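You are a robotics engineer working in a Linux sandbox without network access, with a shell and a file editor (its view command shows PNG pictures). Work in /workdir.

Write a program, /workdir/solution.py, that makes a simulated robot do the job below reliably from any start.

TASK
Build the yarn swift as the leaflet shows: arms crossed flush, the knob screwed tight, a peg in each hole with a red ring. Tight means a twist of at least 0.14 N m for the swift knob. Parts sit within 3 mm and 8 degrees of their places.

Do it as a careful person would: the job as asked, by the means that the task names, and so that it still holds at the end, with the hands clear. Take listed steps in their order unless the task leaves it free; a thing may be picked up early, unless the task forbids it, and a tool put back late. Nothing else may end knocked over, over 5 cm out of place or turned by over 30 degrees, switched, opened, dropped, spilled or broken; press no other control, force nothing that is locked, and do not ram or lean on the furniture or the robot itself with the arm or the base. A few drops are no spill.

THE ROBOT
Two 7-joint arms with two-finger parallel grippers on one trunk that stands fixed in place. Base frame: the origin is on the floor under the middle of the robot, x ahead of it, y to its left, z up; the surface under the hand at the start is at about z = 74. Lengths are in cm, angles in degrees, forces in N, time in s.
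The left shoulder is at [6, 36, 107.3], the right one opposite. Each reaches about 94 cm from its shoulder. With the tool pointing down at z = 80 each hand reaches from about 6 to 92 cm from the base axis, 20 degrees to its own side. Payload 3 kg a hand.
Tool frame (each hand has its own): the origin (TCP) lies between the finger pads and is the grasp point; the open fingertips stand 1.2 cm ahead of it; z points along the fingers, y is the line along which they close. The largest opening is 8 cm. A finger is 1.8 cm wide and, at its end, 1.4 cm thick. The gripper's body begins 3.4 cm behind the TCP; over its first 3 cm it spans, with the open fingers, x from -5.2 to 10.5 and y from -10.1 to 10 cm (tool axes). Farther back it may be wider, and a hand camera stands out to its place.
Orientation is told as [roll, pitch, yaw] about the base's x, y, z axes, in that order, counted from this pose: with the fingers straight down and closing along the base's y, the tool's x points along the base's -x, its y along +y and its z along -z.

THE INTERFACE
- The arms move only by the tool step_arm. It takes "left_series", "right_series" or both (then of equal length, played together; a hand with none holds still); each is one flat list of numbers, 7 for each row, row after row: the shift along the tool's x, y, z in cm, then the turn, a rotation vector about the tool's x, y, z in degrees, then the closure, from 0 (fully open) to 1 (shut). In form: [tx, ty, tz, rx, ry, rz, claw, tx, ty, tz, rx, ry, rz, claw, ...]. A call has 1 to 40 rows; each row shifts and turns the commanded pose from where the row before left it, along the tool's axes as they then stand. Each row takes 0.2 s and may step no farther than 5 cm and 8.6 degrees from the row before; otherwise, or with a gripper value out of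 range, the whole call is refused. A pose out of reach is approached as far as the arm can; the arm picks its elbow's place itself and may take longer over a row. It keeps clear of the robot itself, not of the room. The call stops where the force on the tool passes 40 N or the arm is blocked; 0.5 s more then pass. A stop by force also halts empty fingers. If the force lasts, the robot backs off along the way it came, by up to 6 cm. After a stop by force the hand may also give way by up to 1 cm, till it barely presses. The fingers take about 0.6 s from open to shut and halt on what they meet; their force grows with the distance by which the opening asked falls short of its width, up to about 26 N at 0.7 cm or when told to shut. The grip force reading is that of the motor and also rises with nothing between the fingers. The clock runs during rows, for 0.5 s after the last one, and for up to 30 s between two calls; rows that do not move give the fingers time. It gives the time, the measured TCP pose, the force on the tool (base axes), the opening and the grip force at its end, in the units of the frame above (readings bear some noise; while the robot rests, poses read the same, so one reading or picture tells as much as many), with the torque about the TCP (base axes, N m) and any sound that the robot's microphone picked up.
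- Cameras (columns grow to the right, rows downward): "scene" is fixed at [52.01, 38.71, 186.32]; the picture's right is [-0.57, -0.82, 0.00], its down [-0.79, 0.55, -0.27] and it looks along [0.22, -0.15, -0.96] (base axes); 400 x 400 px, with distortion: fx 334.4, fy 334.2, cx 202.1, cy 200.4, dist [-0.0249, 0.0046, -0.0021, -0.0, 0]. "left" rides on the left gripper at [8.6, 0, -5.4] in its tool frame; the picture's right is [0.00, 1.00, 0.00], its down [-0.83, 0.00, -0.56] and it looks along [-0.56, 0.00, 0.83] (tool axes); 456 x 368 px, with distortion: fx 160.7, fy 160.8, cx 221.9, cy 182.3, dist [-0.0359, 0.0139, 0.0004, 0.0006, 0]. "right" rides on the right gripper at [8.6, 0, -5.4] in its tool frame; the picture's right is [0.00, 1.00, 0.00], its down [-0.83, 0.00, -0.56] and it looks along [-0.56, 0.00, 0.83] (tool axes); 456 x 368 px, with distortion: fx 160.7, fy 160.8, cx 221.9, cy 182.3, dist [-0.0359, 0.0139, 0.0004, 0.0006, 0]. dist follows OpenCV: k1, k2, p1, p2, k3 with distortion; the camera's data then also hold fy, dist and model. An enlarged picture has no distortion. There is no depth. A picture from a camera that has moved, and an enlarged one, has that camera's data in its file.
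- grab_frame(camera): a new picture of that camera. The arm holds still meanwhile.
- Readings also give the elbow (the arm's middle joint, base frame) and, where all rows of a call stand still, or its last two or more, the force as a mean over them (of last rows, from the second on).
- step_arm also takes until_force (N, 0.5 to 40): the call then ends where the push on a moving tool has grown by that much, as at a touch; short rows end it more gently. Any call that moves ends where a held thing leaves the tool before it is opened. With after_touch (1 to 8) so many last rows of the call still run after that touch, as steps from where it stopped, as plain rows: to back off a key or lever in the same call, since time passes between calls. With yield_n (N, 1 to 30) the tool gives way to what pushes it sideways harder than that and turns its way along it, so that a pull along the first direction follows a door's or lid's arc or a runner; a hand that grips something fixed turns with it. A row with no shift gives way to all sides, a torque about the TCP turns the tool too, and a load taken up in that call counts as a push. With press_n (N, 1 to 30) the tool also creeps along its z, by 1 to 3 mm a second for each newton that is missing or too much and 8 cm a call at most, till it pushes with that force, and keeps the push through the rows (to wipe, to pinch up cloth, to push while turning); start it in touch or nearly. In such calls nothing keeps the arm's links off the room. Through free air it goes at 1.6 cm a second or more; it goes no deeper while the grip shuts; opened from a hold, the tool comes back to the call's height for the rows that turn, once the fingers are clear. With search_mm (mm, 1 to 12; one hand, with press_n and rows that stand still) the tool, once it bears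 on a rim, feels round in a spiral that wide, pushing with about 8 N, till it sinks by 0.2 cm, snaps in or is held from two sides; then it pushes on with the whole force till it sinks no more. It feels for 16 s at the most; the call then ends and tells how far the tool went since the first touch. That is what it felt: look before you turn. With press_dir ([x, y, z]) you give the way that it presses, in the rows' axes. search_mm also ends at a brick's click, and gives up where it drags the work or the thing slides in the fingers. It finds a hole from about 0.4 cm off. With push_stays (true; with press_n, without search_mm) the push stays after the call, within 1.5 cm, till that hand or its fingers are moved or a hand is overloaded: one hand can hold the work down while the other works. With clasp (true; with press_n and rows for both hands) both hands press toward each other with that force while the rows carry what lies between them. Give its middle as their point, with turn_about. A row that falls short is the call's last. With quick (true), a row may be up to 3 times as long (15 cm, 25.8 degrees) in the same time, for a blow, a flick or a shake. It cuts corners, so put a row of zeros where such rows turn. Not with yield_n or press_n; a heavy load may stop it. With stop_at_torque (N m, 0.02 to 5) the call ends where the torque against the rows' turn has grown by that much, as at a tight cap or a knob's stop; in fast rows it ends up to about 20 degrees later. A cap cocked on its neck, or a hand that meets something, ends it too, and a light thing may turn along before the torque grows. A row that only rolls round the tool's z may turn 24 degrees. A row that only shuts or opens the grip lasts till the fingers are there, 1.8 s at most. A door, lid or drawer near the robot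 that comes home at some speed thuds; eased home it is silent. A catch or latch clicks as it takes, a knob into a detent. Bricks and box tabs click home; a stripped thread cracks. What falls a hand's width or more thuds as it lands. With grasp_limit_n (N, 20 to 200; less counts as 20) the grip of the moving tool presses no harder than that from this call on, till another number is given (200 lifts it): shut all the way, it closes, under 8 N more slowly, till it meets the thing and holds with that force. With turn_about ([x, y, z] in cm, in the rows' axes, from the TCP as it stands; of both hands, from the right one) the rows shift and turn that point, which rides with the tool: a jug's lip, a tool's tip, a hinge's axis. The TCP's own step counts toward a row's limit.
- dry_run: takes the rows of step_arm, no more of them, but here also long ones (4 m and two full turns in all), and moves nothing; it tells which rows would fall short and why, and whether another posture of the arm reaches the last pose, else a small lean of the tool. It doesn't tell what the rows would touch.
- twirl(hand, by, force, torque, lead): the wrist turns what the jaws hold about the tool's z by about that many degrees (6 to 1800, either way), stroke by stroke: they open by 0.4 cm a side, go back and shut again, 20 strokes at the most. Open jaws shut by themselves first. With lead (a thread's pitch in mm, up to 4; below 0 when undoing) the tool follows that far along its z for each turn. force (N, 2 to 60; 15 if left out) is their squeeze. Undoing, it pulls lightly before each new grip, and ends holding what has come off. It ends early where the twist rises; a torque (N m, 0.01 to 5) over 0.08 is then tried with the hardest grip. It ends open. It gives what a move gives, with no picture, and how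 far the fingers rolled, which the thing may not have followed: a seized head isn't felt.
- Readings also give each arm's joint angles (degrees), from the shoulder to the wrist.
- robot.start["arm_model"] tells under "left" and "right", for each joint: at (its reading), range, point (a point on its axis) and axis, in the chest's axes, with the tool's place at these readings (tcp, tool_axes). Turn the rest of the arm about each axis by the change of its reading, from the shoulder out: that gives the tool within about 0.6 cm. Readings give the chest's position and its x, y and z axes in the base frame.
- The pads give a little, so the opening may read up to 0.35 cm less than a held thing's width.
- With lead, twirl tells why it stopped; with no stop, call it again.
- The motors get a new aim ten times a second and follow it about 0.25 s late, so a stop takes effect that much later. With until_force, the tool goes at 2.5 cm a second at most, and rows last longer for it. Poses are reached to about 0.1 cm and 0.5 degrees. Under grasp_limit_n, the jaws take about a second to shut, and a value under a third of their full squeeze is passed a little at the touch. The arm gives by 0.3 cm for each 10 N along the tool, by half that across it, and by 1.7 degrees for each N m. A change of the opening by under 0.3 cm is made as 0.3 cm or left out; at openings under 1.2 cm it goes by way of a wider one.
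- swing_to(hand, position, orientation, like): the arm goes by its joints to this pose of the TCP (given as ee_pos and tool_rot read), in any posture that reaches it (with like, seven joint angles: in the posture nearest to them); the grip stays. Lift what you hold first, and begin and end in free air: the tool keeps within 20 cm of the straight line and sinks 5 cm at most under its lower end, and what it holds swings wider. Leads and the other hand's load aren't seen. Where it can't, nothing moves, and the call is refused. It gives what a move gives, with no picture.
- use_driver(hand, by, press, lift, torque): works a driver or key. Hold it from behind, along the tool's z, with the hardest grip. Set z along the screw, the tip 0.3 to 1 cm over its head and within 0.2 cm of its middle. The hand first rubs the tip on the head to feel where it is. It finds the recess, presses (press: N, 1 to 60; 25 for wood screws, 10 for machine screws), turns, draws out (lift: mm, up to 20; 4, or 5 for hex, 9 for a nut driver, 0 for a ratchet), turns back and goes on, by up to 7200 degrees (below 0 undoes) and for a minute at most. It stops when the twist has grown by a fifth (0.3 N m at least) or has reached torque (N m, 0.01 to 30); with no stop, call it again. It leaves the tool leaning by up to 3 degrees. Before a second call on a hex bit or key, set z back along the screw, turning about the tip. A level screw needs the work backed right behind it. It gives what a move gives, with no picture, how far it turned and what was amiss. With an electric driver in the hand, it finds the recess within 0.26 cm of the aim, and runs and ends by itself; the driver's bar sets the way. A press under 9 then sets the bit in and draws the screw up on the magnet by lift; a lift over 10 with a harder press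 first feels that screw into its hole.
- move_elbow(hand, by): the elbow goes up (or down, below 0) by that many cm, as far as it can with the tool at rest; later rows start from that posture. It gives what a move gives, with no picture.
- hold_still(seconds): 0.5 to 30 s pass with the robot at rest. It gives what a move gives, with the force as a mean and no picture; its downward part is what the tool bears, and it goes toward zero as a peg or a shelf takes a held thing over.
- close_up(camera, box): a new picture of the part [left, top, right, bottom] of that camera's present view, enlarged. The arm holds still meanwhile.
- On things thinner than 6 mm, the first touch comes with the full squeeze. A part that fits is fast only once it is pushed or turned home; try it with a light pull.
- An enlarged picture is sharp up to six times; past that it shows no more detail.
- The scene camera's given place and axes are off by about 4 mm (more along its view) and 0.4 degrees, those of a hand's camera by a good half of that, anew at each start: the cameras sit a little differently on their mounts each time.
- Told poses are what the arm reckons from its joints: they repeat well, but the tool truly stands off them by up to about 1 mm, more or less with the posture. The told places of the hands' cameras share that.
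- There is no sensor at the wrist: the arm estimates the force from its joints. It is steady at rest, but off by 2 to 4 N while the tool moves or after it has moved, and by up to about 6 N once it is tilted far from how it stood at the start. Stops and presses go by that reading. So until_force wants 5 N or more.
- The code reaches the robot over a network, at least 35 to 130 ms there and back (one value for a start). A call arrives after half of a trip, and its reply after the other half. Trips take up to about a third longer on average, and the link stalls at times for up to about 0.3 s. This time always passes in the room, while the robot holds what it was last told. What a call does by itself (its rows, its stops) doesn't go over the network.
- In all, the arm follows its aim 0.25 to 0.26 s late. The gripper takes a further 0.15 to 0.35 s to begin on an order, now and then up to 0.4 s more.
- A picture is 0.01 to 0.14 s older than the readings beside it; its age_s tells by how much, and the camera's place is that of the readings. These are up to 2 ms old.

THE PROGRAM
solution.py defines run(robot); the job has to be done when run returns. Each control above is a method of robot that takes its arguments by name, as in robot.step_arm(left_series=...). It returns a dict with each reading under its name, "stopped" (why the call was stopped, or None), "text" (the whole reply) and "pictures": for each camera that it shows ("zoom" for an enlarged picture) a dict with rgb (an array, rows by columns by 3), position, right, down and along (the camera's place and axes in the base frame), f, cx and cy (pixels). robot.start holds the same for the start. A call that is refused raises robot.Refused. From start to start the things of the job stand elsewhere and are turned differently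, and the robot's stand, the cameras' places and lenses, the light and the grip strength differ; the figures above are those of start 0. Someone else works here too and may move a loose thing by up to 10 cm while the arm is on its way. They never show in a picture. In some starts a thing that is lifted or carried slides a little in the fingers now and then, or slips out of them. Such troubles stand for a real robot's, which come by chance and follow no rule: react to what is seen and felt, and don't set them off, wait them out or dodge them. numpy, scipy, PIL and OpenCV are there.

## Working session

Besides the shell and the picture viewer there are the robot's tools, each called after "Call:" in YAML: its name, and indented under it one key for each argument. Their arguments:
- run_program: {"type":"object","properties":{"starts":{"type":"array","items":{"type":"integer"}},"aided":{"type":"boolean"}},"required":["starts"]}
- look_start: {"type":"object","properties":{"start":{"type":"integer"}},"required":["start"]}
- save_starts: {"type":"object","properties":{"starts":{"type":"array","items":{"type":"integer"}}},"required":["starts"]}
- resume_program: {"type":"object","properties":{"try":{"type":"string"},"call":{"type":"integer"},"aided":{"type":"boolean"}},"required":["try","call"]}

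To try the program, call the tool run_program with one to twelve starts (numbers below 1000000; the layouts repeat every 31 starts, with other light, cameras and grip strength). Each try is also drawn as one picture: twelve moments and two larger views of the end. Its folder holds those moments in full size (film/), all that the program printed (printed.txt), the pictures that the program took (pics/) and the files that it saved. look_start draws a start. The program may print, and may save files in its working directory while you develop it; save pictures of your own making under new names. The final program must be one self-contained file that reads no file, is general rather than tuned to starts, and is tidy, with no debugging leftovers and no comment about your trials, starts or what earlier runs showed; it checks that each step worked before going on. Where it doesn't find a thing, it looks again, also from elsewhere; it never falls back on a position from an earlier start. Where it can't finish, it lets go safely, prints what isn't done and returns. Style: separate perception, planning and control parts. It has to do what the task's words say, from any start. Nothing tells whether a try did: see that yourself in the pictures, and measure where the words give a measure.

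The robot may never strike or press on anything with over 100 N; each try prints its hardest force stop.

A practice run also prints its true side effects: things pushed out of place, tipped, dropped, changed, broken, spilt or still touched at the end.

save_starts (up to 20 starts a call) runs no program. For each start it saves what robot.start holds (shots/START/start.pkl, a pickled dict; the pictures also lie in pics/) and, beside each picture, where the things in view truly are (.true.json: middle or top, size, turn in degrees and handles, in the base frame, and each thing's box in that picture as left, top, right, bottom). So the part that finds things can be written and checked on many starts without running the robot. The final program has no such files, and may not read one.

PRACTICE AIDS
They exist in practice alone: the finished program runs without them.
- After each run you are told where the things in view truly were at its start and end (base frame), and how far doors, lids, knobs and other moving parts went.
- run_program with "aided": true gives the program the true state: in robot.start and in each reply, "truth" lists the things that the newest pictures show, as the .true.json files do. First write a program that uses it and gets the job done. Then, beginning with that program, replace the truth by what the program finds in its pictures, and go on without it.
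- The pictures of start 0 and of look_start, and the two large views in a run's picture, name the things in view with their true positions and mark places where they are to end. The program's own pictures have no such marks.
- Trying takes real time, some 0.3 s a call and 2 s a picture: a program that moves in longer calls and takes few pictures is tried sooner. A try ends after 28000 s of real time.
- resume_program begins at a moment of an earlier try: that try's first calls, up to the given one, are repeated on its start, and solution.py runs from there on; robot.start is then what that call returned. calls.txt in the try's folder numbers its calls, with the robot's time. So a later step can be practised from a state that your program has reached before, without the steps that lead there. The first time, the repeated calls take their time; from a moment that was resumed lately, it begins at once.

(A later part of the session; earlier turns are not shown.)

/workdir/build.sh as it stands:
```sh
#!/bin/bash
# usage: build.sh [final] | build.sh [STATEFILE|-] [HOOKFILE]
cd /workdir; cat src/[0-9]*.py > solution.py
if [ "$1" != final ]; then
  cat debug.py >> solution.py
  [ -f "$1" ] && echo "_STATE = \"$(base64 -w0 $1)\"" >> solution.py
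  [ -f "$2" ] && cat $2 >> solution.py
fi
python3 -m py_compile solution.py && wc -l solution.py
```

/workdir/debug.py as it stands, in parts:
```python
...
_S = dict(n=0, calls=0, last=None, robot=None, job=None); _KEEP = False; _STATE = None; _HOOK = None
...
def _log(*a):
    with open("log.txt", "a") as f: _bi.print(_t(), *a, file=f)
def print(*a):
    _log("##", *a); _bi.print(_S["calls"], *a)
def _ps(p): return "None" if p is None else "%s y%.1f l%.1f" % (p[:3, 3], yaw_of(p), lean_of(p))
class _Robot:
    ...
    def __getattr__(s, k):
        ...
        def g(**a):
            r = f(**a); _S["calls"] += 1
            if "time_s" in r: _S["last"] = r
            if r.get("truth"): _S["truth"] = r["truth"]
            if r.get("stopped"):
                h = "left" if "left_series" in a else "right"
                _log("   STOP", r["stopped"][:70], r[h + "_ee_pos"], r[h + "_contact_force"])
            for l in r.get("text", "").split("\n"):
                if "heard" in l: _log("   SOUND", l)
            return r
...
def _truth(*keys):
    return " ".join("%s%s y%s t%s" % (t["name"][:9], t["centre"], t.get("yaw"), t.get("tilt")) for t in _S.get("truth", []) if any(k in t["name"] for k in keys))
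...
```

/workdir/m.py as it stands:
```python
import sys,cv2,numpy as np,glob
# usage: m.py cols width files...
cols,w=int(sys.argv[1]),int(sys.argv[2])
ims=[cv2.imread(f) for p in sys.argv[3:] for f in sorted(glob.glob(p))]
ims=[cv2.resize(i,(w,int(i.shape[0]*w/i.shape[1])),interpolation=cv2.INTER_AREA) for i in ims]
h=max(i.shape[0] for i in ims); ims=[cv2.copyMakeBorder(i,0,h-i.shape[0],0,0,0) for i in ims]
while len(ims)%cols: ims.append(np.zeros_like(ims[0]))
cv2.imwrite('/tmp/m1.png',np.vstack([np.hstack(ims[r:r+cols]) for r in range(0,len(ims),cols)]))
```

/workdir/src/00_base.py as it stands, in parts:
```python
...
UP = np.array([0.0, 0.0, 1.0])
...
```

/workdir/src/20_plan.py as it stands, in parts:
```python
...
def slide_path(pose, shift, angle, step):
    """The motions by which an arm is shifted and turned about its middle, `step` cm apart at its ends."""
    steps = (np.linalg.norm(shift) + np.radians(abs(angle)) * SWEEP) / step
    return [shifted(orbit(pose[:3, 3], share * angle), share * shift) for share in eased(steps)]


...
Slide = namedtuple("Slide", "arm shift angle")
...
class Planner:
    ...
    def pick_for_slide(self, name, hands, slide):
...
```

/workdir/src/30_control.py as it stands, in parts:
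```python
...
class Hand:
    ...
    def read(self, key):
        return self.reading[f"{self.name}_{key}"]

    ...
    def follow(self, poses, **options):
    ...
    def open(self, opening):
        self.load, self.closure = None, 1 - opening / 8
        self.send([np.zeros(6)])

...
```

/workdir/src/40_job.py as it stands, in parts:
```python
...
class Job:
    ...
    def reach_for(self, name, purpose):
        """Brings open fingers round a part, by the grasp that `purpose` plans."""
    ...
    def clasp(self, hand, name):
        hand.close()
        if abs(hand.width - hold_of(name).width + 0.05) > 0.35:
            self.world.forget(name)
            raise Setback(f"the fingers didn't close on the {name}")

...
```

```bash
cd /workdir && sed -n 151,345p runs/027_start2/log.txt | grep -v "reach_for\|advance\|close width\|read_rings" | cut -c1-190
```

```text
[ 584  654.8]    f056 r held peg 3 sup 0.93 n337 [64.82 -6.45 81.68] y18.7 l0.0 d [-0.01 -0.01  0.02] [-0.04  0.16  0.  ]
[ 585  654.8]    f057 r lower arm sup 0.96 n772 [61.02  4.94 78.99] y-71.6 l0.2 d [ 0.02 -0.02 -0.01] [ 0.    0.01 -0.01]
[ 590  662.6]    f058 r lower arm sup 0.98 n669 [61.05  4.94 78.97] y-71.6 l0.3 d [ 0.    0.03 -0.03] [-0.01 -0.06 -0.07]
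[ 590  662.6]    -> depth_in_hole 0.56
[ 596  668.9]    f059 r peg 3 sup 0.98 n374 [64.81 -6.47 79.51] y18.5 l0.5 d [-0.01 -0.03 -0.03] [-0.08 -0.46 -0.  ]
[ 596  668.9] handle peg 1
[ 596  668.9] slide Slide(arm='lower arm', shift=array([0., 0., 0.]), angle=np.int64(90))
[ 602  678.7]    f060 l lower arm sup 0.91 n550 [61.08  5.01 79.04] y-71.7 l0.2 d [-0.05  0.08  0.05] [-0.   -0.   -0.15]
[ 608  685.1]    f061 l lower arm sup 0.97 n441 [61.08  5.03 79.05] y-71.7 l0.2 d [-0.01  0.    0.01] [0.   0.   0.02]
[ 620  701.4]    f062 l lower arm sup 0.90 n562 [61.2   4.99 79.03] y18.5 l0.1 d [ 0.01 -0.04 -0.03] [-0.   -0.   -0.02]
[ 620  701.4] handle peg 1
[ 627  709.8]    f063 r peg 1 sup 0.93 n488 [ 76.03 -36.04  74.46] y0.0 l0.0 d [ 0.22  0.16 -0.04] [0. 0. 0.]
[ 638  719.5]    f064 r peg 1 sup 0.94 n380 [ 76.04 -36.01  74.43] y0.0 l0.0 d [ 0.02  0.03 -0.04] [0. 0. 0.]
[ 645  728.2] plant right:peg 1
[ 652  735.2]    f065 r held peg 1 sup 0.89 n339 [64.83 -6.59 84.01] y18.5 l0.3 d [-0.09 -0.02  0.05] [-0.19  0.1   0.  ]
[ 653  735.2]    f066 r upper arm sup 0.95 n895 [61.18  4.86 78.91] y-252.7 l0.3 d [ 0.02 -0.01 -0.08] [-0.43  0.3  -1.09]
[ 662  741.1]    f067 r held peg 1 sup 0.94 n338 [64.77 -6.57 81.45] y18.5 l0.3 d [ 0.04  0.   -0.09] [ 0.08 -0.01  0.  ]
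[ 663  741.1]    f068 r upper arm sup 0.95 n746 [61.21  4.86 78.93] y-252.6 l0.3 d [-0.01 -0.02  0.02] [-0.15 -0.07  0.04]
[ 672  752.0]    f069 r upper arm sup 0.95 n667 [61.18  4.88 78.93] y-252.5 l0.3 d [ 0.03  0.02 -0.01] [0.09 0.01 0.13]
[ 672  752.0]    -> depth_in_hole 0.62
[ 678  757.9]    f070 r peg 1 sup 0.97 n414 [64.85 -6.62 79.5 ] y18.4 l0.5 d [ 0.05 -0.04  0.04] [-0.23 -0.43 -0.  ]
[ 678  757.9] handle peg 2
[ 678  757.9] slide Slide(arm='lower arm', shift=array([0., 0., 0.]), angle=np.int64(90))
[ 684  769.1]    f071 l lower arm sup 0.91 n359 [61.18  4.99 78.96] y18.3 l0.1 d [-0.01  0.01 -0.07] [0.  0.  0.8]
[ 694  778.6]    f072 l lower arm sup 0.93 n664 [61.2   4.99 79.  ] y18.3 l0.1 d [ 0.02 -0.01  0.03] [0.   0.   0.08]
[ 701  790.2]    SOUND heard: thud
[ 706  793.6]    f073 l lower arm sup 0.91 n361 [61.31  5.   79.04] y-269.7 l0.3 d [-0.07 -0.03 -0.07] [-0.   -0.   -0.15]
[ 706  793.6] handle peg 2
[ 713  802.5]    f074 r peg 2 sup 0.96 n483 [ 76.01 -31.03  74.44] y0.0 l0.0 d [ 0.22  0.17 -0.06] [0. 0. 0.]
[ 725  812.8]    f075 r peg 2 sup 0.94 n370 [ 76.   -31.04  74.44] y0.0 l0.0 d [-0.   -0.01  0.  ] [0. 0. 0.]
[ 729  817.7] plant right:peg 2
[ 735  822.9]    f076 r held peg 2 sup 0.92 n338 [61.41 -7.01 84.09] y0.2 l0.7 d [ 0.03 -0.01  0.06] [-0.02 -0.61  0.  ]
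[ 736  822.9]    f077 r lower arm sup 0.94 n905 [61.34  4.9  79.  ] y-269.5 l0.4 d [-0.11 -0.02 -0.04] [-0.17  0.44  0.19]
[ 742  826.5]    f078 r held peg 2 sup 0.92 n336 [61.44 -7.08 81.67] y0.2 l0.5 d [0.   0.02 0.01] [ 0.01  0.22 -0.  ]
[ 743  826.5]    f079 r lower arm sup 0.96 n757 [61.31  4.9  79.01] y-269.5 l1.1 d [0.   0.03 0.01] [ 0.08 -0.   -0.  ]
[ 750  835.9]    f080 r lower arm sup 0.90 n672 [61.27  4.86 79.06] y-269.6 l3.3 d [-0.04  0.04  0.05] [ 0.15  0.04 -0.05]
[ 750  835.9]    -> depth_in_hole 0.70
[ 756  841.9]    f081 r peg 2 sup 0.99 n376 [61.37 -7.13 79.51] y0.3 l0.3 d [-0.04 -0.04 -0.05] [-0.11 -0.24 -0.  ]
[ 756  841.9] inspect
[ 761  849.2]    f082 l foot sup 0.76 n111 [61.19  5.04 74.16] y0.0 l0.0 d [-0.03  0.04  0.  ] [0. 0. 0.]
[ 762  849.2]    f083 l upper arm sup 0.88 n976 [61.32  4.98 78.93] y-179.2 l0.3 d [-0.05  0.11 -0.11] [-0.   -0.    0.88]
[ 763  849.2]    f084 l peg 1 sup 0.93 n336 [61.22 -6.8  79.57] y-0.0 l0.4 d [-0.15  0.16 -0.08] [ 0.36  0.23 -0.  ]
[ 764  849.2]    f085 l peg 2 sup 0.31 n420 [60.8  17.03 79.69] y0.0 l1.5 d [-0.2  -0.01  0.04] [1.27 0.82 0.01]
[ 765  849.2]    f086 l peg 2 sup 0.29 n198 [73.42  5.4  79.45] y0.0 l0.8 d [ 0.11  0.26 -0.02] [-0.79  0.11  0.  ]
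[ 766  849.2]    f087 l peg 2 sup 0.46 n404 [49.06  5.   79.67] y0.0 l1.8 d [-0.25  0.2   0.27] [-0.06  1.75  0.  ]
[ 770  856.7]    f088 l peg 2 sup 0.30 n374 [61.04 16.95 79.49] y0.0 l0.7 d [ 0.04 -0.08 -0.17] [ 0.67 -0.05  0.  ]
[ 774  859.8]    f089 l peg 2 sup 0.45 n414 [73.32  5.42 79.69] y0.0 l0.3 d [0.   0.27 0.23] [ 0.19 -0.21  0.  ]
[ 778  863.1]    f090 l peg 2 sup 0.33 n376 [49.41  5.09 79.32] y-0.0 l2.8 d [ 0.09  0.28 -0.08] [ 2.49 -1.22 -0.04]
[ 778  863.1] ## setback: a peg has left its hole
[ 778  863.1] put_back left:None
[ 778  863.1] put_back right:None
[ 778  863.1] look_around
[ 788  883.0] survey s091
[ 788  883.0] inspect
[ 793  893.4]    f092 l foot sup 0.77 n108 [61.19  5.06 74.16] y0.0 l0.0 d [-0.    0.02  0.  ] [0. 0. 0.]
[ 794  893.4]    f093 l upper arm sup 0.87 n1255 [61.31  4.99 78.92] y-179.2 l0.3 d [-0.    0.01 -0.02] [-0.   -0.    0.88]
[ 795  893.4]    f094 l peg 1 sup 0.97 n332 [61.21 -6.77 79.55] y-0.0 l0.8 d [-0.16  0.17 -0.11] [ 0.68  0.47 -0.  ]
[ 796  893.4]    f095 l peg 2 sup 0.32 n398 [60.96 17.08 79.64] y-0.0 l1.3 d [-0.04  0.02 -0.01] [0.76 1.04 0.  ]
[ 797  893.4]    f096 l peg 2 sup 0.40 n230 [73.44  5.39 79.48] y0.0 l1.0 d [0.13 0.24 0.03] [-1.03  0.15  0.  ]
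[ 798  893.4]    f097 l peg 2 sup 0.43 n406 [49.57  4.94 79.45] y-0.0 l0.4 d [0.25 0.12 0.06] [-0.14 -0.38 -0.  ]
[ 798  893.4] examine peg 2
[ 810  908.3]    i098 identify peg 2 True hint [63.5 18.5 74. ] y30.0 l0.0 -> [58.39 16.14 74.83] y24.7 l89.5 mid [63.23 18.36 74.87] sup 0.91 skein peg[63.3, 18.3, 74.8] y115.0 t90 skein pe
[ 810  908.3] examine peg 3
[ 824  926.9]    i099 identify peg 3 True hint [ 61. -10.  74.] y30.0 l0.0 -> [65.7  -7.7  74.81] y-154.8 l89.6 mid [60.88 -9.96 74.84] sup 0.97 skein peg[63.3, 18.3, 74.8] y115.0 t90 skein 
[ 824  926.9] examine peg 4
[ 837  947.2]    i100 identify peg 4 False hint [ 78. -24.  74.] y90.0 l0.0 -> [ 78. -24.  74.] y90.0 l0.0 mid [ 78.   -24.    79.33] sup 0.18 skein peg[63.3, 18.3, 74.8] y115.0 t90 skein pe
[ 837  947.2] examine peg 4
[ 849  968.1]    i101 identify peg 4 False hint [ 78. -35.  74.] y90.0 l0.0 -> [ 78. -35.  74.] y90.0 l0.0 mid [ 78.   -35.    79.33] sup 0.12 skein peg[63.3, 18.3, 74.8] y115.0 t90 skein pe
[ 849  968.1] examine peg 4
[ 862  992.6]    i102 identify peg 4 True hint [81.  34.5 74. ] y-210.0 l0.0 -> [76.85 37.52 74.82] y-33.0 l89.7 mid [81.31 34.63 74.85] sup 0.96 skein peg[63.3, 18.3, 74.8] y115.0 t90 skein
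[ 862  992.6]    -> take_stock missing [] rack [ 75.8 -28.7  74. ] foot [61.2  5.1 74.2] ring [61.1  5.1 78.2] lower arm [61.2  5.1 79.2] upper arm [61.3  5.  78.9] knob [61.5  4.7 81.4] peg
[ 862  992.6] handle peg 2
[ 862  992.6]    slow slide_for 4 s
[ 862  992.6] rake_out peg 2
[ 864 1028.0] ## setback: the left hand didn't get to its place (None)
[ 864 1028.0] put_back left:None
[ 864 1028.0] put_back right:None
[ 864 1028.0] look_around
[ 877 1045.7] survey s103
[ 877 1045.7] inspect
[ 882 1051.2]    f104 l foot sup 0.78 n108 [61.18  5.05 74.16] y0.0 l0.0 d [-0.   -0.01  0.  ] [0. 0. 0.]
[ 883 1051.2]    f105 l upper arm sup 0.86 n1244 [61.32  4.97 78.91] y-179.2 l0.4 d [-0.01  0.01 -0.01] [ 0.    0.   -0.12]
[ 884 1051.2]    f106 l peg 1 sup 0.98 n372 [61.21 -6.79 79.55] y-0.0 l0.7 d [-0.16  0.15 -0.11] [ 0.57  0.39 -0.  ]
[ 884 1051.2]    -> take_stock missing [] rack [ 75.8 -28.7  74. ] foot [61.2  5.1 74.2] ring [61.1  5.1 78.2] lower arm [61.2  5.1 79.2] upper arm [61.3  5.  78.9] knob [61.5  4.7 81.4] peg
[ 884 1051.2] handle peg 2
[ 884 1051.2]    slow spin_for 4 s
[ 884 1051.2]    slow slide_for 5 s
[ 884 1051.2] rake_out peg 2
[ 886 1084.4] ## setback: the left hand didn't get to its place (None)
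[ 886 1084.4] put_back left:None
[ 886 1084.4] put_back right:None
[ 886 1084.4] look_around
[ 899 1102.1] survey s107
[ 899 1102.1] inspect
[ 904 1107.6]    f108 l foot sup 0.78 n107 [61.22  5.03 74.16] y0.0 l0.0 d [ 0.04 -0.02  0.  ] [0. 0. 0.]
[ 905 1107.6]    f109 l upper arm sup 0.87 n1244 [61.35  4.95 78.92] y-179.2 l0.4 d [ 0.01 -0.01  0.01] [ 0.    0.   -0.12]
[ 906 1107.6]    f110 l peg 1 sup 0.98 n372 [61.23 -6.8  79.56] y-0.0 l0.7 d [-0.17  0.17 -0.09] [ 0.55  0.37 -0.  ]
[ 906 1107.6]    -> take_stock missing [] rack [ 75.8 -28.7  74. ] foot [61.2  5.  74.2] ring [61.2  5.1 78.2] lower arm [61.2  5.  79.2] upper arm [61.4  5.  78.9] knob [61.6  4.7 81.4] peg
[ 906 1107.6] handle peg 2
[ 906 1107.6]    slow slide_for 4 s
[ 906 1107.6] rake_out peg 2
[ 913 1159.3]    f111 r peg 1 sup 0.77 n492 [61.21 -7.11 79.56] y-0.0 l0.7 d [-0.03 -0.31  0.  ] [-0. -0.  0.]
[ 923 1181.2]    f112 r peg 1 sup 0.77 n382 [61.15 -7.12 79.53] y-0.0 l0.7 d [-0.05 -0.01 -0.03] [-0. -0. -0.]
[ 929 1187.8] push right:peg 1 peg 2
[ 937 1197.7]    f113 r held peg 1 sup 0.88 n330 [57.4  16.73 78.58] y13.2 l41.7 d [ 0.22 -0.06 -0.11] [-0.22  0.33 -0.  ]
[ 939 1197.7]    f114 r peg 2 sup 0.94 n585 [58.35 16.03 74.89] y24.5 l89.7 d [-0.06 -0.08 -0.08] [ 0.14  0.13 -0.  ]
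[ 952 1212.7]    f115 r peg 2 sup 0.47 n513 [63.47 17.13 74.59] y19.9 l89.0 d [ 0.3  -0.42  0.92] [ 4.61 -0.66 -0.08]
[ 952 1212.7] ## setback: the peg 2 isn't where it was last seen
[ 952 1212.7] put_back left:None
[ 952 1212.7] put_back right:peg 1
[ 952 1212.7] rack_peg right:peg 1
[ 960 1223.4]    f116 r held peg 1 sup 0.69 n328 [ 75.49 -36.24  78.5 ] y-0.0 l3.0 d [-0.3  -0.08 -0.02] [-0.34  2.69 -0.  ]
[ 962 1223.4]    f117 r held peg 1 sup 0.94 n369 [ 74.81 -36.19  78.6 ] y-0.0 l6.2 d [-0.98 -0.03  0.08] [-0.05  5.93  0.02]
[ 963 1223.4]    f118 r rack sup 1.00 n472 [ 75.98 -28.59  74.04] y-269.9 l0.0 d [ 0.11 -0.21  0.04] [ 0.    0.   -0.23]
[ 975 1236.4]    f119 r peg 1 sup 0.96 n374 [ 75.98 -36.1   74.49] y-0.2 l0.5 d [-0.02 -0.   -0.04] [-0.27 -0.39 -0.  ]
[ 975 1236.4] look_around
[ 985 1255.0] survey s120
[ 985 1255.0] inspect
[ 989 1258.1]    f121 l foot sup 0.67 n132 [60.44  4.27 74.16] y0.0 l0.0 d [-0.78 -0.76  0.  ] [0. 0. 0.]
[ 990 1258.1]    f122 l upper arm sup 0.85 n1280 [60.6   4.14 78.91] y-176.3 l0.4 d [-0.02  0.06 -0.01] [-0.01 -0.02  2.77]
[ 991 1258.1]    f123 l peg 2 sup 0.33 n412 [60.98 -7.62 79.71] y0.0 l2.5 d [-0.25  0.08  0.05] [-1.28  2.15 -0.  ]
[ 992 1258.1]    f124 l peg 2 sup 0.54 n382 [59.56 15.62 79.57] y-0.0 l2.3 d [-0.09 -0.62 -0.08] [-1.98 -1.13 -0.01]
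[ 993 1258.1]    f125 l peg 2 sup 0.48 n212 [72.62  4.6  79.52] y0.0 l2.2 d [ 0.05 -0.31  0.07] [-2.13  0.53 -0.  ]
[ 994 1258.1]    f126 l peg 2 sup 0.38 n404 [48.9   3.49 79.48] y-0.0 l1.5 d [0.28 0.13 0.1 ] [-0.34 -1.45 -0.  ]
[ 994 1258.1] examine peg 2
[1006 1276.6]    i127 identify peg 2 True hint [64.5 17.5 74. ] y20.0 l0.0 -> [58.98 14.99 74.82] y25.0 l89.6 mid [63.8  17.24 74.86] sup 0.98 skein peg[63.9, 17.2, 74.8] y-66.0 t90 skein pe
[1006 1276.6]    -> take_stock missing [] rack [ 76.  -28.6  74. ] foot [60.4  4.3 74.2] ring [60.4  4.3 78.2] lower arm [60.4  4.3 79.2] upper arm [60.6  4.1 78.9] knob [60.8  4.  81.4] peg
[1006 1276.6] handle peg 3
[1006 1276.6]    slow spin_for 5 s
[1006 1276.6]    slow spin_for 5 s
[1006 1276.6]    slow slide_for 3 s
[1006 1276.6] slide Slide(arm='lower arm', shift=array([9., 0., 0.]), angle=0)
[1011 1297.2]    f128 l lower arm sup 0.90 n633 [60.6   4.19 78.96] y-266.2 l0.0 d [-0.09 -0.15 -0.19] [0.   0.   0.04]
[1017 1303.6]    f129 l lower arm sup 0.98 n443 [60.62  4.18 78.99] y-266.2 l0.0 d [-0.01 -0.02  0.03] [0. 0. 0.]
[1026 1314.7]    f130 l lower arm sup 0.90 n622 [69.41  4.22 78.97] y-266.7 l0.1 d [-0.04 -0.01 -0.08] [ 0.   -0.   -0.04]
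[1026 1314.7] handle peg 3
[1033 1326.2]    f131 r peg 3 sup 0.98 n482 [65.7  -7.67 74.82] y-154.8 l89.5 d [-0.01 -0.02 -0.01] [ 0.   -0.08 -0.  ]
[1044 1336.5]    f132 r peg 3 sup 0.94 n474 [65.64 -7.68 74.83] y-154.9 l89.8 d [-0.02 -0.02  0.06] [ 0.02  0.24 -0.  ]
[1051 1343.8] rack_peg right:peg 3
[1057 1355.3]    f133 r held peg 3 sup 0.90 n277 [ 75.95 -31.16  78.49] y-205.7 l0.4 d [-0.01  0.04 -0.06] [-0.07 -0.45 -0.03]
[1058 1355.3]    f134 r rack sup 0.00 n0 [ 75.98 -28.59  74.04] y-269.9 l0.0 d [0. 0. 0.] [0. 0. 0.]
[1058 1355.3] ## setback: the rack isn't where it was last seen
[1058 1355.3] put_back left:None
[1058 1355.3] put_back right:peg 3
[1058 1355.3] Traceback (most recent call last):
  File "solution.py", line 2464, in run
    if not (_HOOK and _HOOK(job)): job.run()
                                   ~~~~~~~^^
  File "solution.py", line 1809, in run
  File "solution.py", line 1823, in attempt
    return action()
  File "solution.py", line 2430, in g
    t0 = _tm.time(); r = f(s, *a, **k)
                         ~^^^^^^^^^^^^
    self.put_back(hand)
    ~~~~~~~~~~~~~^^^^^^
```

View /workdir/runs/027_start2/film.png

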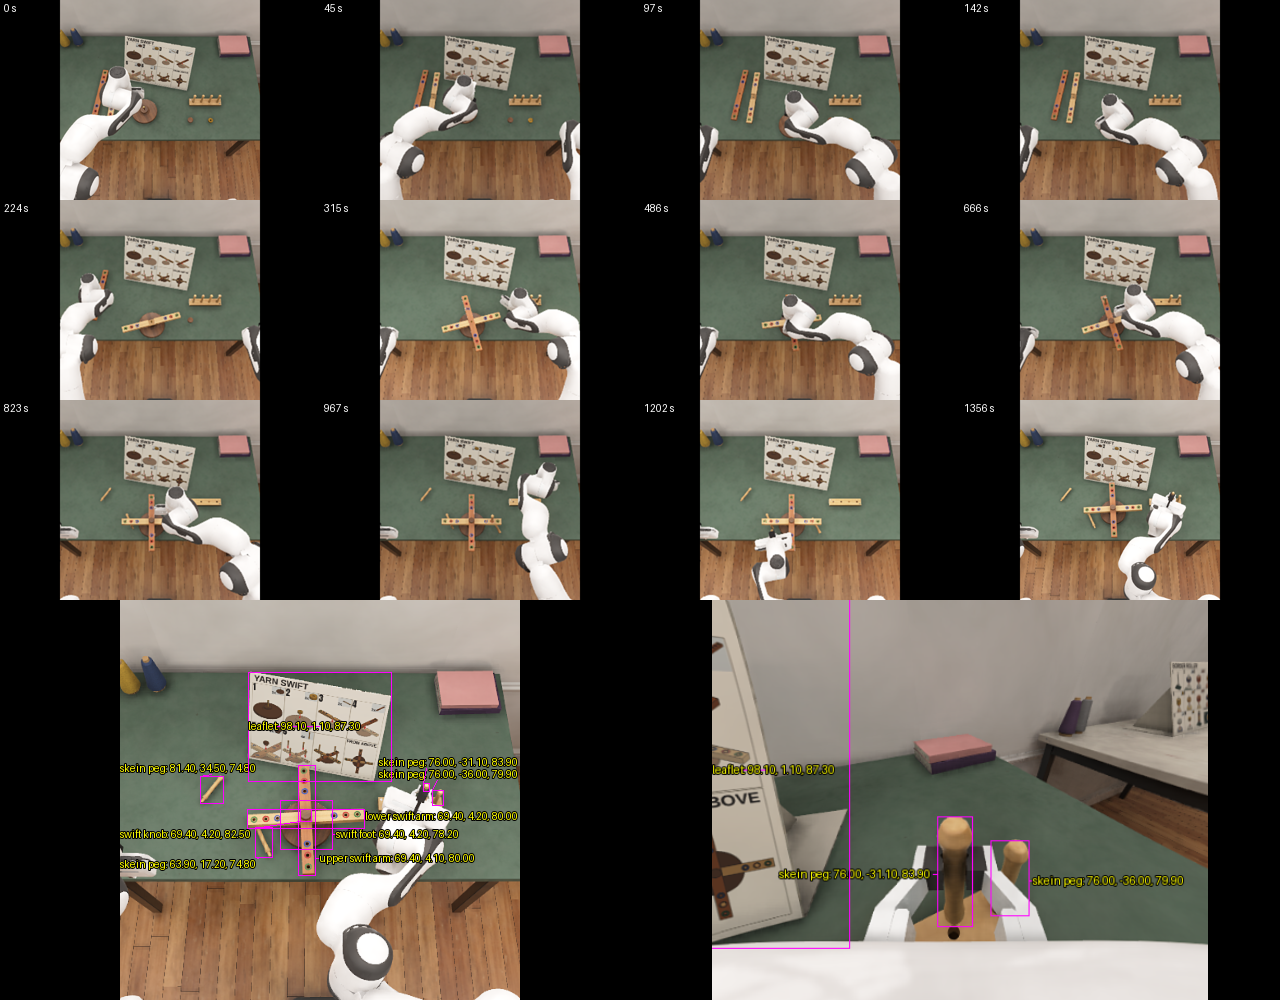

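```bash
cd /workdir && sed -n 697,708p runs/027_start2/calls.txt | cut -c1-200; grep -n "reach_for" runs/027_start2/log.txt | sed -n 20,34p | cut -c1-150; python3 m.py 1 1500 runs/027_start2/f071.jpg runs/027_start2/f072.jpg runs/027_start2/f073.jpg
```

```text
697 781.2 s step_arm
698 781.9 s step_arm
699 782.7 s step_arm
700 784.2 s step_arm
701 790.2 s step_arm
702 791.2 s step_arm
703 792.5 s step_arm
704 793.6 s hold_still
705 793.7 s grab_frame
706 793.8 s close_up
707 797.5 s step_arm
708 798.7 s step_arm
168:[ 620  701.4] reach_for peg 1
171:[ 643  725.3]    -> reach_for right open 3.4 cost 3.6 tool [76.02, -36.0, 82.76] [0.3, -0.1, -45.0]
184:[ 678  757.9] reach_for lower arm
188:[ 699  782.7]    -> reach_for left open 4.4 cost 1.8 tool [51.64, 1.82, 80.37] [0.1, 0.4, -161.8]
194:[ 706  793.6] reach_for peg 2
197:[ 727  814.8]    -> reach_for right open 3.4 cost 3.4 tool [75.99, -31.05, 82.62] [0.1, 0.0, 4.1]
245:[ 862  992.6] reach_for peg 1
261:[ 884 1051.2] reach_for peg 1
276:[ 906 1107.6] reach_for peg 1
279:[ 927 1184.7]    -> reach_for right open 3.4 cost 8.0 tool [61.21, -7.19, 87.75] [0.9, 0.1, 27.6]
311:[1006 1276.6] reach_for lower arm
315:[1019 1305.5]    -> reach_for left open 4.4 cost 1.6 tool [59.95, 14.25, 80.4] [-0.2, 0.0, -86.1]
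320:[1026 1314.7] reach_for peg 3
323:[1049 1340.8]    -> reach_for right open 3.4 cost 3.3 tool [58.38, -11.06, 75.52] [0.1, 0.2, 25.1]
```

View /tmp/m1.png

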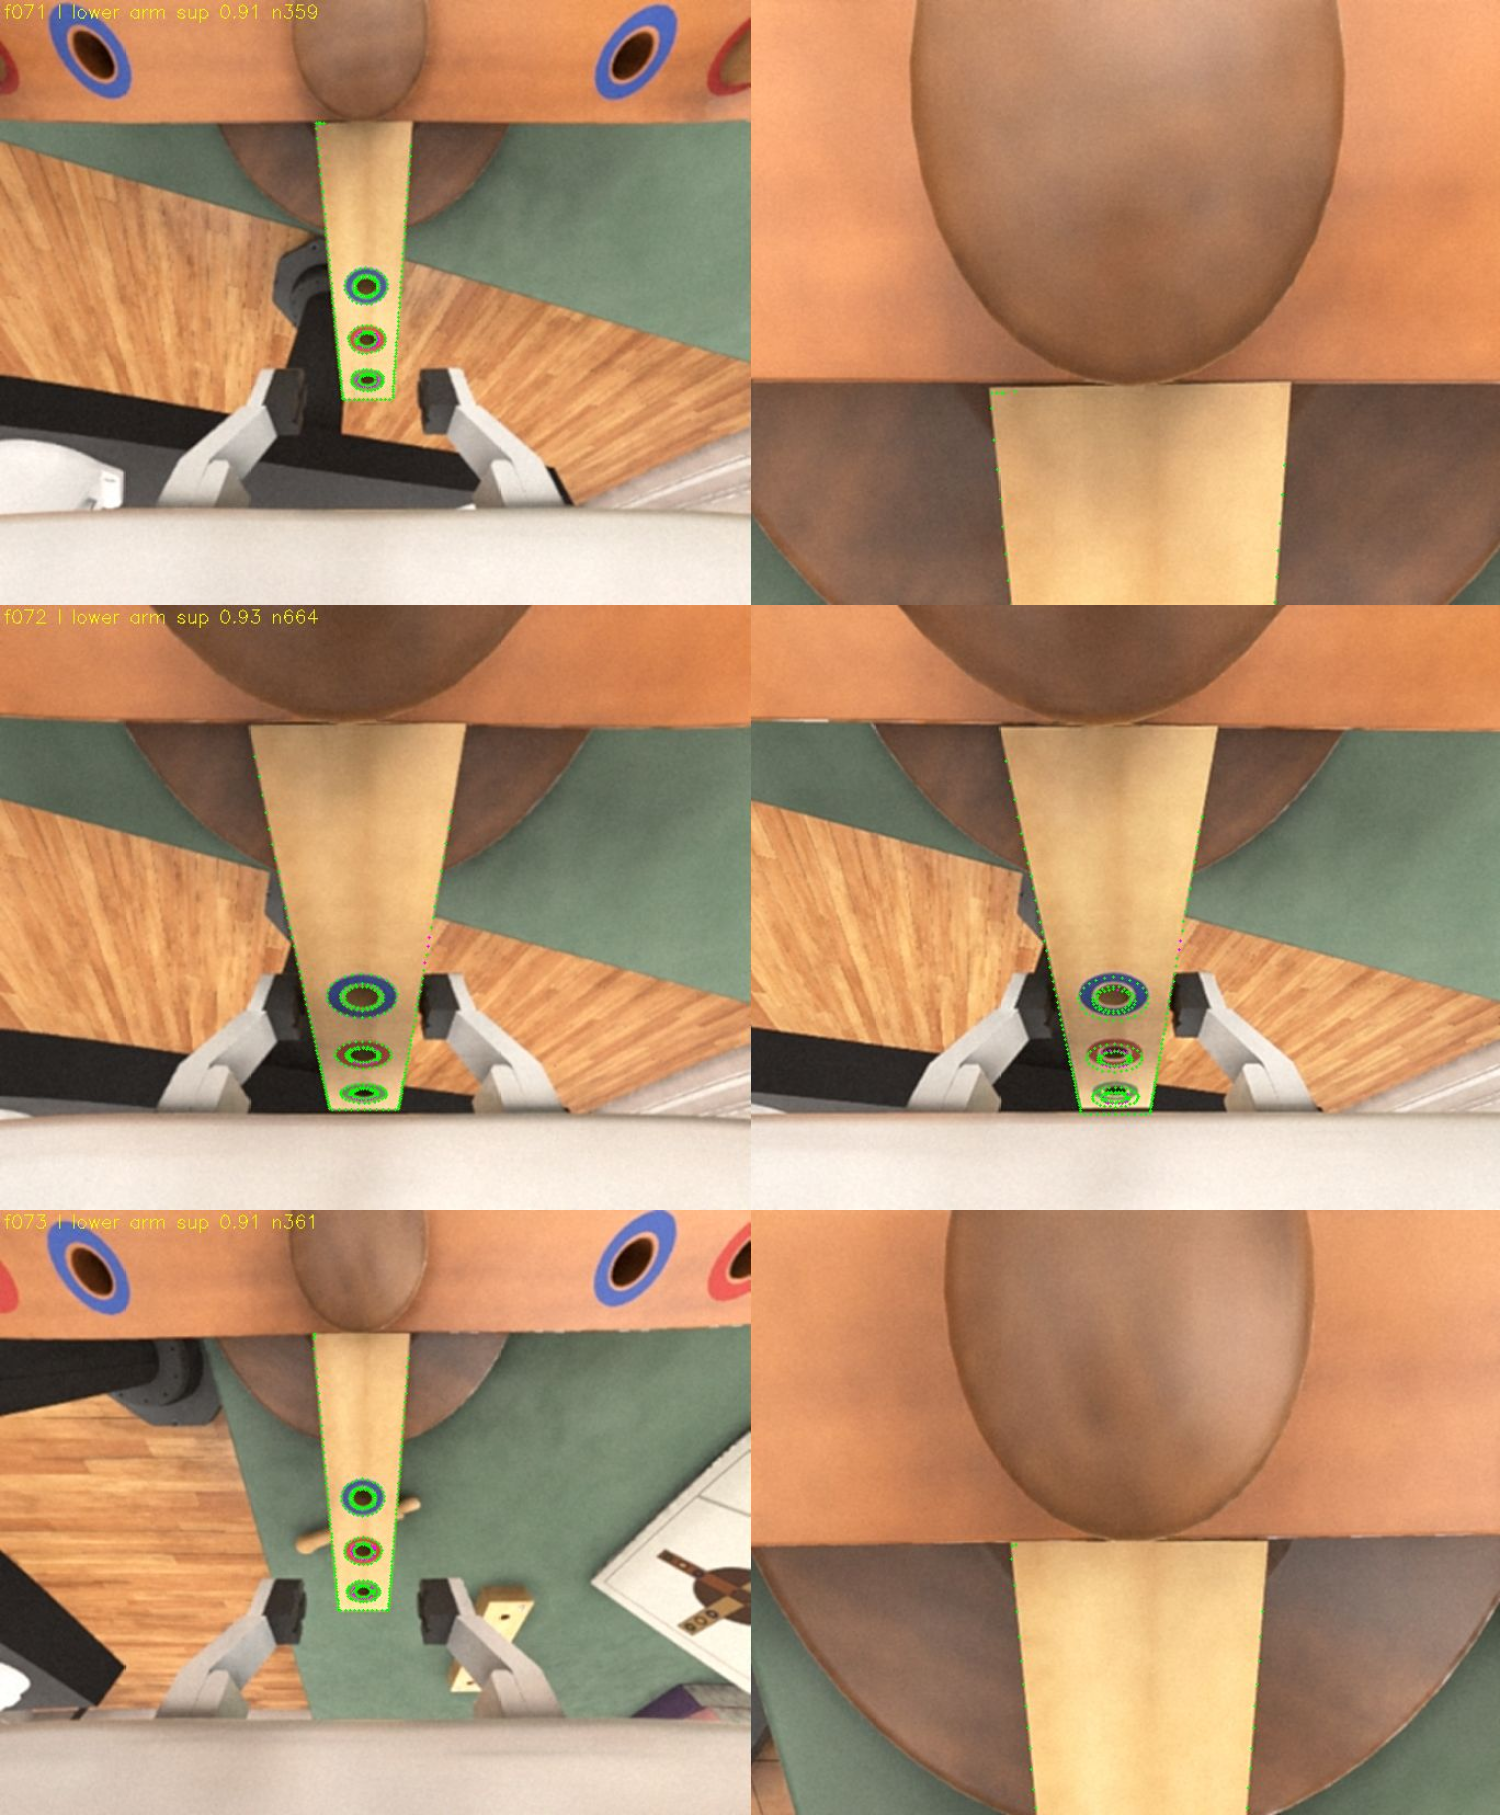

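```bash
cd /workdir && cat > h1.py <<'EOF'
def _hook(job):
    robot = job.robot
    slide = Slide("lower arm", 0 * UP, 90)
    hand, _ = job.reach_for("lower arm", lambda planner, name, hands: planner.pick_for_slide(name, hands, slide))
    job.clasp(hand, "lower arm")
    start = hand.pose
    path = [m @ start for m in slide_path(job.world.poses["lower arm"], slide.shift, slide.angle, 1.2)]
    for i in range(0, len(path), 2):
        hand.follow(path[i:i + 2], until_force=14)
        _log(i, _ps(path[min(i + 1, len(path) - 1)]), "|", _ps(hand.pose), hand.read("contact_force"), hand.read("elbow"), hand.read("joint angles"))
        r = robot.grab_frame(camera="scene"); cv2.imwrite("x%02d.jpg" % i, r["pictures"]["scene"]["rgb"][:, :, ::-1])
        _log("     ", _truth("peg", "foot"))
    return True
_HOOK = _hook
EOF
./build.sh runs/027_start2/state678.z h1.py
```

```text
2482 solution.py
```

Call:
resume_program:
  try: "027_start2"
  call: 678
  aided: true

```text
start 2: the program ran to its end; ended at 796 s after 47 calls; force stops 0; side effects: swift lower is still touched; picture: runs/028_start2/film.png
truly, at the start (base frame, cm): swift foot middle [70.0, 9.6, 78.2], turned -157.0 degrees; bearing ring middle [64.1, -31.2, 74.5], turned -59.0 degrees; lower swift arm middle [79.6, 29.4, 75.0], turned -5.0 degrees; upper swift arm middle [81.6, 38.1, 75.0], turned -8.0 degrees; skein peg middle [76.0, -21.0, 79.9], turned -90.0 degrees; skein peg middle [76.0, -26.0, 79.9], turned -90.0 degrees; skein peg middle [76.0, -31.0, 79.9], turned -90.0 degrees; skein peg middle [76.0, -36.0, 79.9], turned -90.0 degrees; swift knob middle [63.9, -18.7, 75.3], turned 171.0 degrees; leaflet middle [98.1, 1.1, 87.3], turned -102.0 degrees
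truly, at the end (base frame, cm): swift foot middle [61.2, 5.1, 78.2], turned 154.0 degrees; lower swift arm middle [61.2, 5.1, 80.0], turned 93.0 degrees; upper swift arm middle [61.2, 5.1, 80.0], turned -178.0 degrees; skein peg middle [49.2, 4.8, 85.0], turned 138.0 degrees; skein peg middle [60.6, 17.2, 84.8], turned 48.0 degrees; skein peg middle [76.0, -31.0, 79.9], turned -90.0 degrees; skein peg middle [73.2, 5.6, 84.8], turned 48.0 degrees; swift knob middle [61.2, 5.1, 82.5], turned -62.0 degrees; leaflet middle [98.1, 1.1, 87.3], turned -102.0 degrees
l last):
  File "solution.py", line 2464, in run
    if not (_HOOK and _HOOK(job)): job.run()
                      ~~~~~^^^^^
  File "solution.py", line 2477, in _hook
    hand.follow(path[i:i + 2], until_force=14)
    ~~~~~~~~~~~^^^^^^^^^^^^^^^^^^^^^^^^^^^^^^^
  File "solution.py", line 1695, in follow
    stopped = self.send(steps[first:first + 40], **options)
  File "solution.py", line 1682, in send
    self.reading = self.robot.step_arm(**{f"{self.name}_series": series}, **options)
                   ~~~~~~~~~~~~~~~~~~~^^^^^^^^^^^^^^^^^^^^^^^^^^^^^^^^^^^^^^^^^^^^^^
  File "solution.py", line 2368, in g
    r = f(**a); _S["calls"] += 1
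    return self._answer()
           ~~~~~~~~~~~~^^
Refused: row 1 steps farther than a row can; nothing moved
```

```bash
cd /workdir && cut -c1-260 runs/028_start2/log.txt | head -30
```

```text
[ 681    0.0] reach_for lower arm
[ 687  769.4]    f071 l lower arm sup 0.91 n357 [61.18  4.97 78.96] y18.2 l0.1 d [-0.02 -0.01 -0.07] [0.   0.   0.76]
[ 687  769.4]    -> read_rings [-1.4   2.7  -0.46]
[ 697  779.1]    f072 l lower arm sup 0.93 n638 [61.18  4.99 78.97] y18.3 l0.1 d [0.   0.02 0.01] [0.   0.   0.12]
[ 699  781.0]    -> reach_for left open 4.4 cost 1.8 tool [51.62, 1.84, 80.39] [0.0, -0.1, -161.9]
[ 700  782.7]    -> close width 3.39
[ 701  783.6] 0 [51.84  1.22 80.38] y-158.1 l179.6 | [51.86  1.22 80.38] y-157.8 l179.6 [-0.9, 1.0, -0.9] [35.21, 40.0, 121.31] [158.0, -56.7, -118.4, 115.6, -66.2, 53.8, -80.9]
[ 702  783.6]       swift foo[61.2, 4.9, 78.2] y154.0 t0 skein peg[56.9, 16.2, 84.9] y67.0 t0 skein peg[72.4, 9.5, 84.9] y-23.0 t0 skein peg[76.0, -31.0, 79.9] y-90.0 t0 skein peg[65.6, -6.2, 84.9] y-23.0 t0
[ 703  784.8] 2 [52.41  0.03 80.38] y-150.7 l179.6 | [52.41  0.1  80.38] y-150.8 l179.6 [-1.3, 0.6, 2.3] [35.7, 39.31, 120.49] [159.6, -58.4, -118.1, 113.1, -66.6, 55.3, -73.8]
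[ 704  784.8]       swift foo[61.2, 5.0, 78.2] y154.0 t0 skein peg[55.6, 15.6, 84.9] y74.0 t0 skein peg[71.8, 10.8, 84.9] y-16.0 t0 skein peg[76.0, -31.0, 79.9] y-90.0 t0 skein peg[67.0, -5.6, 84.9] y-16.0 t0
[ 705  786.0] 4 [53.13 -1.07 80.38] y-143.2 l179.6 | [53.12 -1.13 80.4 ] y-143.0 l179.8 [-1.5, 0.5, 0.5] [36.1, 38.58, 119.61] [161.1, -60.3, -117.7, 110.3, -67.0, 56.7, -66.2]
[ 706  786.0]       swift foo[61.2, 5.0, 78.2] y154.0 t0 skein peg[54.2, 14.7, 84.9] y82.0 t0 skein peg[70.9, 12.1, 84.9] y-8.0 t0 skein peg[76.0, -31.0, 79.9] y-90.0 t0 skein peg[68.3, -4.8, 84.9] y-8.0 t0
[ 707  787.1] 6 [53.99 -2.07 80.38] y-135.7 l179.6 | [53.98 -2.06 80.37] y-135.8 l179.7 [-1.6, 1.9, 3.6] [36.5, 37.9, 118.7] [162.6, -62.0, -117.5, 107.4, -67.4, 58.4, -59.4]
[ 708  787.1]       swift foo[61.2, 5.0, 78.2] y154.0 t0 skein peg[53.1, 13.8, 84.9] y89.0 t0 skein peg[69.9, 13.3, 84.9] y-1.0 t0 skein peg[76.0, -31.0, 79.9] y-90.0 t0 skein peg[69.5, -3.8, 84.9] y-1.0 t0
[ 709  788.3] 8 [54.97 -2.94 80.38] y-128.2 l179.6 | [54.97 -2.9  80.39] y-128.3 l179.7 [-0.3, -0.3, 0.9] [36.88, 37.42, 117.62] [163.6, -64.3, -116.7, 104.3, -68.2, 60.4, -52.5]
[ 710  788.3]       swift foo[61.2, 5.0, 78.2] y154.0 t0 skein peg[52.0, 12.7, 84.9] y96.0 t0 skein peg[68.7, 14.4, 84.9] y7.0 t0 skein peg[76.0, -31.0, 79.9] y-90.0 t0 skein peg[70.5, -2.6, 84.9] y7.0 t0
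[ 711  789.5] 10 [56.06 -3.69 80.38] y-120.7 l179.6 | [56.09 -3.75 80.41] y-120.3 l179.6 [0.2, 0.7, 2.7] [37.59, 37.39, 115.38] [163.6, -69.3, -113.5, 100.6, -71.7, 64.7, -44.7]
[ 712  789.5]       swift foo[61.2, 5.0, 78.2] y154.0 t0 skein peg[51.0, 11.3, 84.9] y104.0 t0 skein peg[67.3, 15.3, 84.9] y15.0 t0 skein peg[76.0, -31.0, 79.9] y-90.0 t0 skein peg[71.5, -1.3, 84.9] y15.0 t0
[ 713  790.6] 12 [57.24 -4.28 80.38] y-113.2 l179.6 | [57.22 -4.28 80.4 ] y-113.2 l179.7 [-2.3, -1.7, 2.5] [38.09, 37.42, 113.39] [163.6, -73.7, -110.6, 97.4, -75.1, 68.5, -38.1]
[ 714  790.6]       swift foo[61.2, 5.0, 78.2] y154.0 t0 skein peg[50.3, 10.0, 84.9] y111.0 t0 skein peg[66.0, 16.1, 84.9] y22.0 t0 skein peg[76.0, -31.0, 79.9] y-90.0 t0 skein peg[72.2, 0.0, 84.9] y22.0 t0
[ 715  791.8] 14 [58.49 -4.71 80.38] y-105.7 l179.6 | [58.5  -4.75 80.3 ] y-105.8 l179.3 [-3.2, -1.0, 2.6] [38.39, 37.21, 110.82] [163.8, -79.4, -106.5, 93.6, -79.5, 73.6, -31.6]
[ 716  791.8]       swift foo[61.2, 5.0, 78.2] y154.0 t0 skein peg[49.8, 8.5, 85.0] y119.0 t1 skein peg[64.6, 16.5, 85.0] y29.0 t1 skein peg[76.0, -31.0, 79.9] y-90.0 t0 skein peg[72.8, 1.4, 84.8] y29.0 t1
[ 717  793.0] 16 [59.78 -4.98 80.38] y-98.2 l179.6 | [59.75 -4.94 80.34] y-98.1 l179.6 [-2.3, -0.2, 1.2] [38.61, 37.2, 108.52] [163.7, -84.5, -102.4, 90.7, -84.1, 77.7, -25.0]
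[ 718  793.0]       swift foo[61.2, 5.0, 78.2] y154.0 t0 skein peg[49.4, 7.0, 85.0] y126.0 t0 skein peg[63.0, 16.9, 84.9] y37.0 t0 skein peg[76.0, -31.0, 79.9] y-90.0 t0 skein peg[73.1, 3.1, 84.8] y37.0 t0
[ 719  794.1] 18 [61.09 -5.08 80.38] y-90.7 l179.6 | [61.13 -5.09 80.42] y-90.5 l179.6 [-1.7, -0.3, 0.7] [38.51, 36.91, 104.3] [163.7, -94.5, -93.6, 87.4, -94.0, 86.3, -19.1]
[ 720  794.1]       swift foo[61.2, 5.0, 78.2] y154.0 t0 skein peg[49.2, 5.4, 84.9] y134.0 t0 skein peg[61.4, 17.0, 84.9] y45.0 t0 skein peg[76.0, -31.0, 79.9] y-90.0 t0 skein peg[73.3, 4.6, 84.8] y44.0 t0
[ 721  795.2] 20 [62.41 -5.01 80.38] y-83.2 l179.6 | [61.69 -4.99 80.37] y-87.1 l179.8 [-1.3, -2.5, 3.0] [38.31, 36.71, 102.72] [164.0, -98.5, -90.0, 86.5, -98.4, 89.8, -16.6]
[ 722  795.2]       swift foo[61.2, 5.0, 78.2] y154.0 t0 skein peg[49.2, 4.8, 84.9] y138.0 t0 skein peg[60.6, 17.1, 84.9] y48.0 t0 skein peg[76.0, -31.0, 79.9] y-90.0 t0 skein peg[73.2, 5.5, 84.9] y48.0 t0
[ 723  796.1] 22 [63.7  -4.76 80.38] y-75.7 l179.6 | [61.71 -4.94 80.42] y-86.9 l179.5 [0.2, -3.3, 2.5] [38.3, 36.69, 102.59] [163.9, -98.6, -89.8, 86.4, -98.0, 89.8, -16.6]
[ 724  796.1]       swift foo[61.2, 5.1, 78.2] y154.0 t0 skein peg[49.2, 4.8, 85.0] y138.0 t1 skein peg[60.6, 17.2, 84.8] y48.0 t1 skein peg[76.0, -31.0, 79.9] y-90.0 t0 skein peg[73.2, 5.6, 84.8] y48.0 t1
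```

```bash
cd /workdir && python3 - <<'EOF'
import pickle
s=pickle.load(open(sorted(__import__('glob').glob('shots/*/start.pkl'))[0],'rb'))
import json
m=s['arm_model']; print(type(m), m.keys()); print(json.dumps(m['left'])[:1800])
EOF
python3 - <<'EOF'
p='/workdir/debug.py'; s=open(p).read()
s=s.replace('''            if r.get("truth"): _S["truth"]''','''            if k in ("step_arm", "swing_to", "move_elbow"):
                h = a.get("hand") or ("left" if "left_series" in a else "right")
                with open("joints.txt", "a") as jf: _bi.print(_S["calls"], h, r[h + "_ee_pos"], r[h + "_tool_rot"], r[h + "_joint angles"], r[h + "_elbow"], file=jf)
            if r.get("truth"): _S["truth"]''')
open(p,'w').write(s)
EOF
```

```text
<class 'dict'> dict_keys(['left', 'right'])
{"at": [2.4, -3.48, 1.24, 125.03, 0.1, 58.43, 3.58], "range": [[-164.0, 164.0], [-99.0, 99.0], [-164.0, 164.0], [6.0, 174.0], [-164.0, 164.0], [-33.0, 179.0], [-209.0, 119.0]], "point": [[6.0, 36.0, 0.0], [6.0, 36.0, 0.0], [4.09, 36.08, 31.54], [12.3, 35.56, 32.04], [49.27, 33.22, 18.98], [49.27, 33.22, 18.98], [58.06, 32.67, 8.28]], "axis": [[0.0, 0.0, -1.0], [0.0419, 0.9991, 0.0], [0.0606, -0.0025, -0.9982], [0.0634, 0.998, 0.0013], [-0.8505, 0.0534, 0.5233], [0.0625, 0.998, -0.0002], [-0.0003, 0.0003, 1.0]], "slides": [false, false, false, false, false, false, false], "tcp": [58.06, 32.67, -1.72], "tool_axes": [[-1.0, 0.0, -0.0003], [0.0, 1.0, -0.0003], [0.0003, -0.0003, -1.0]]}
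```

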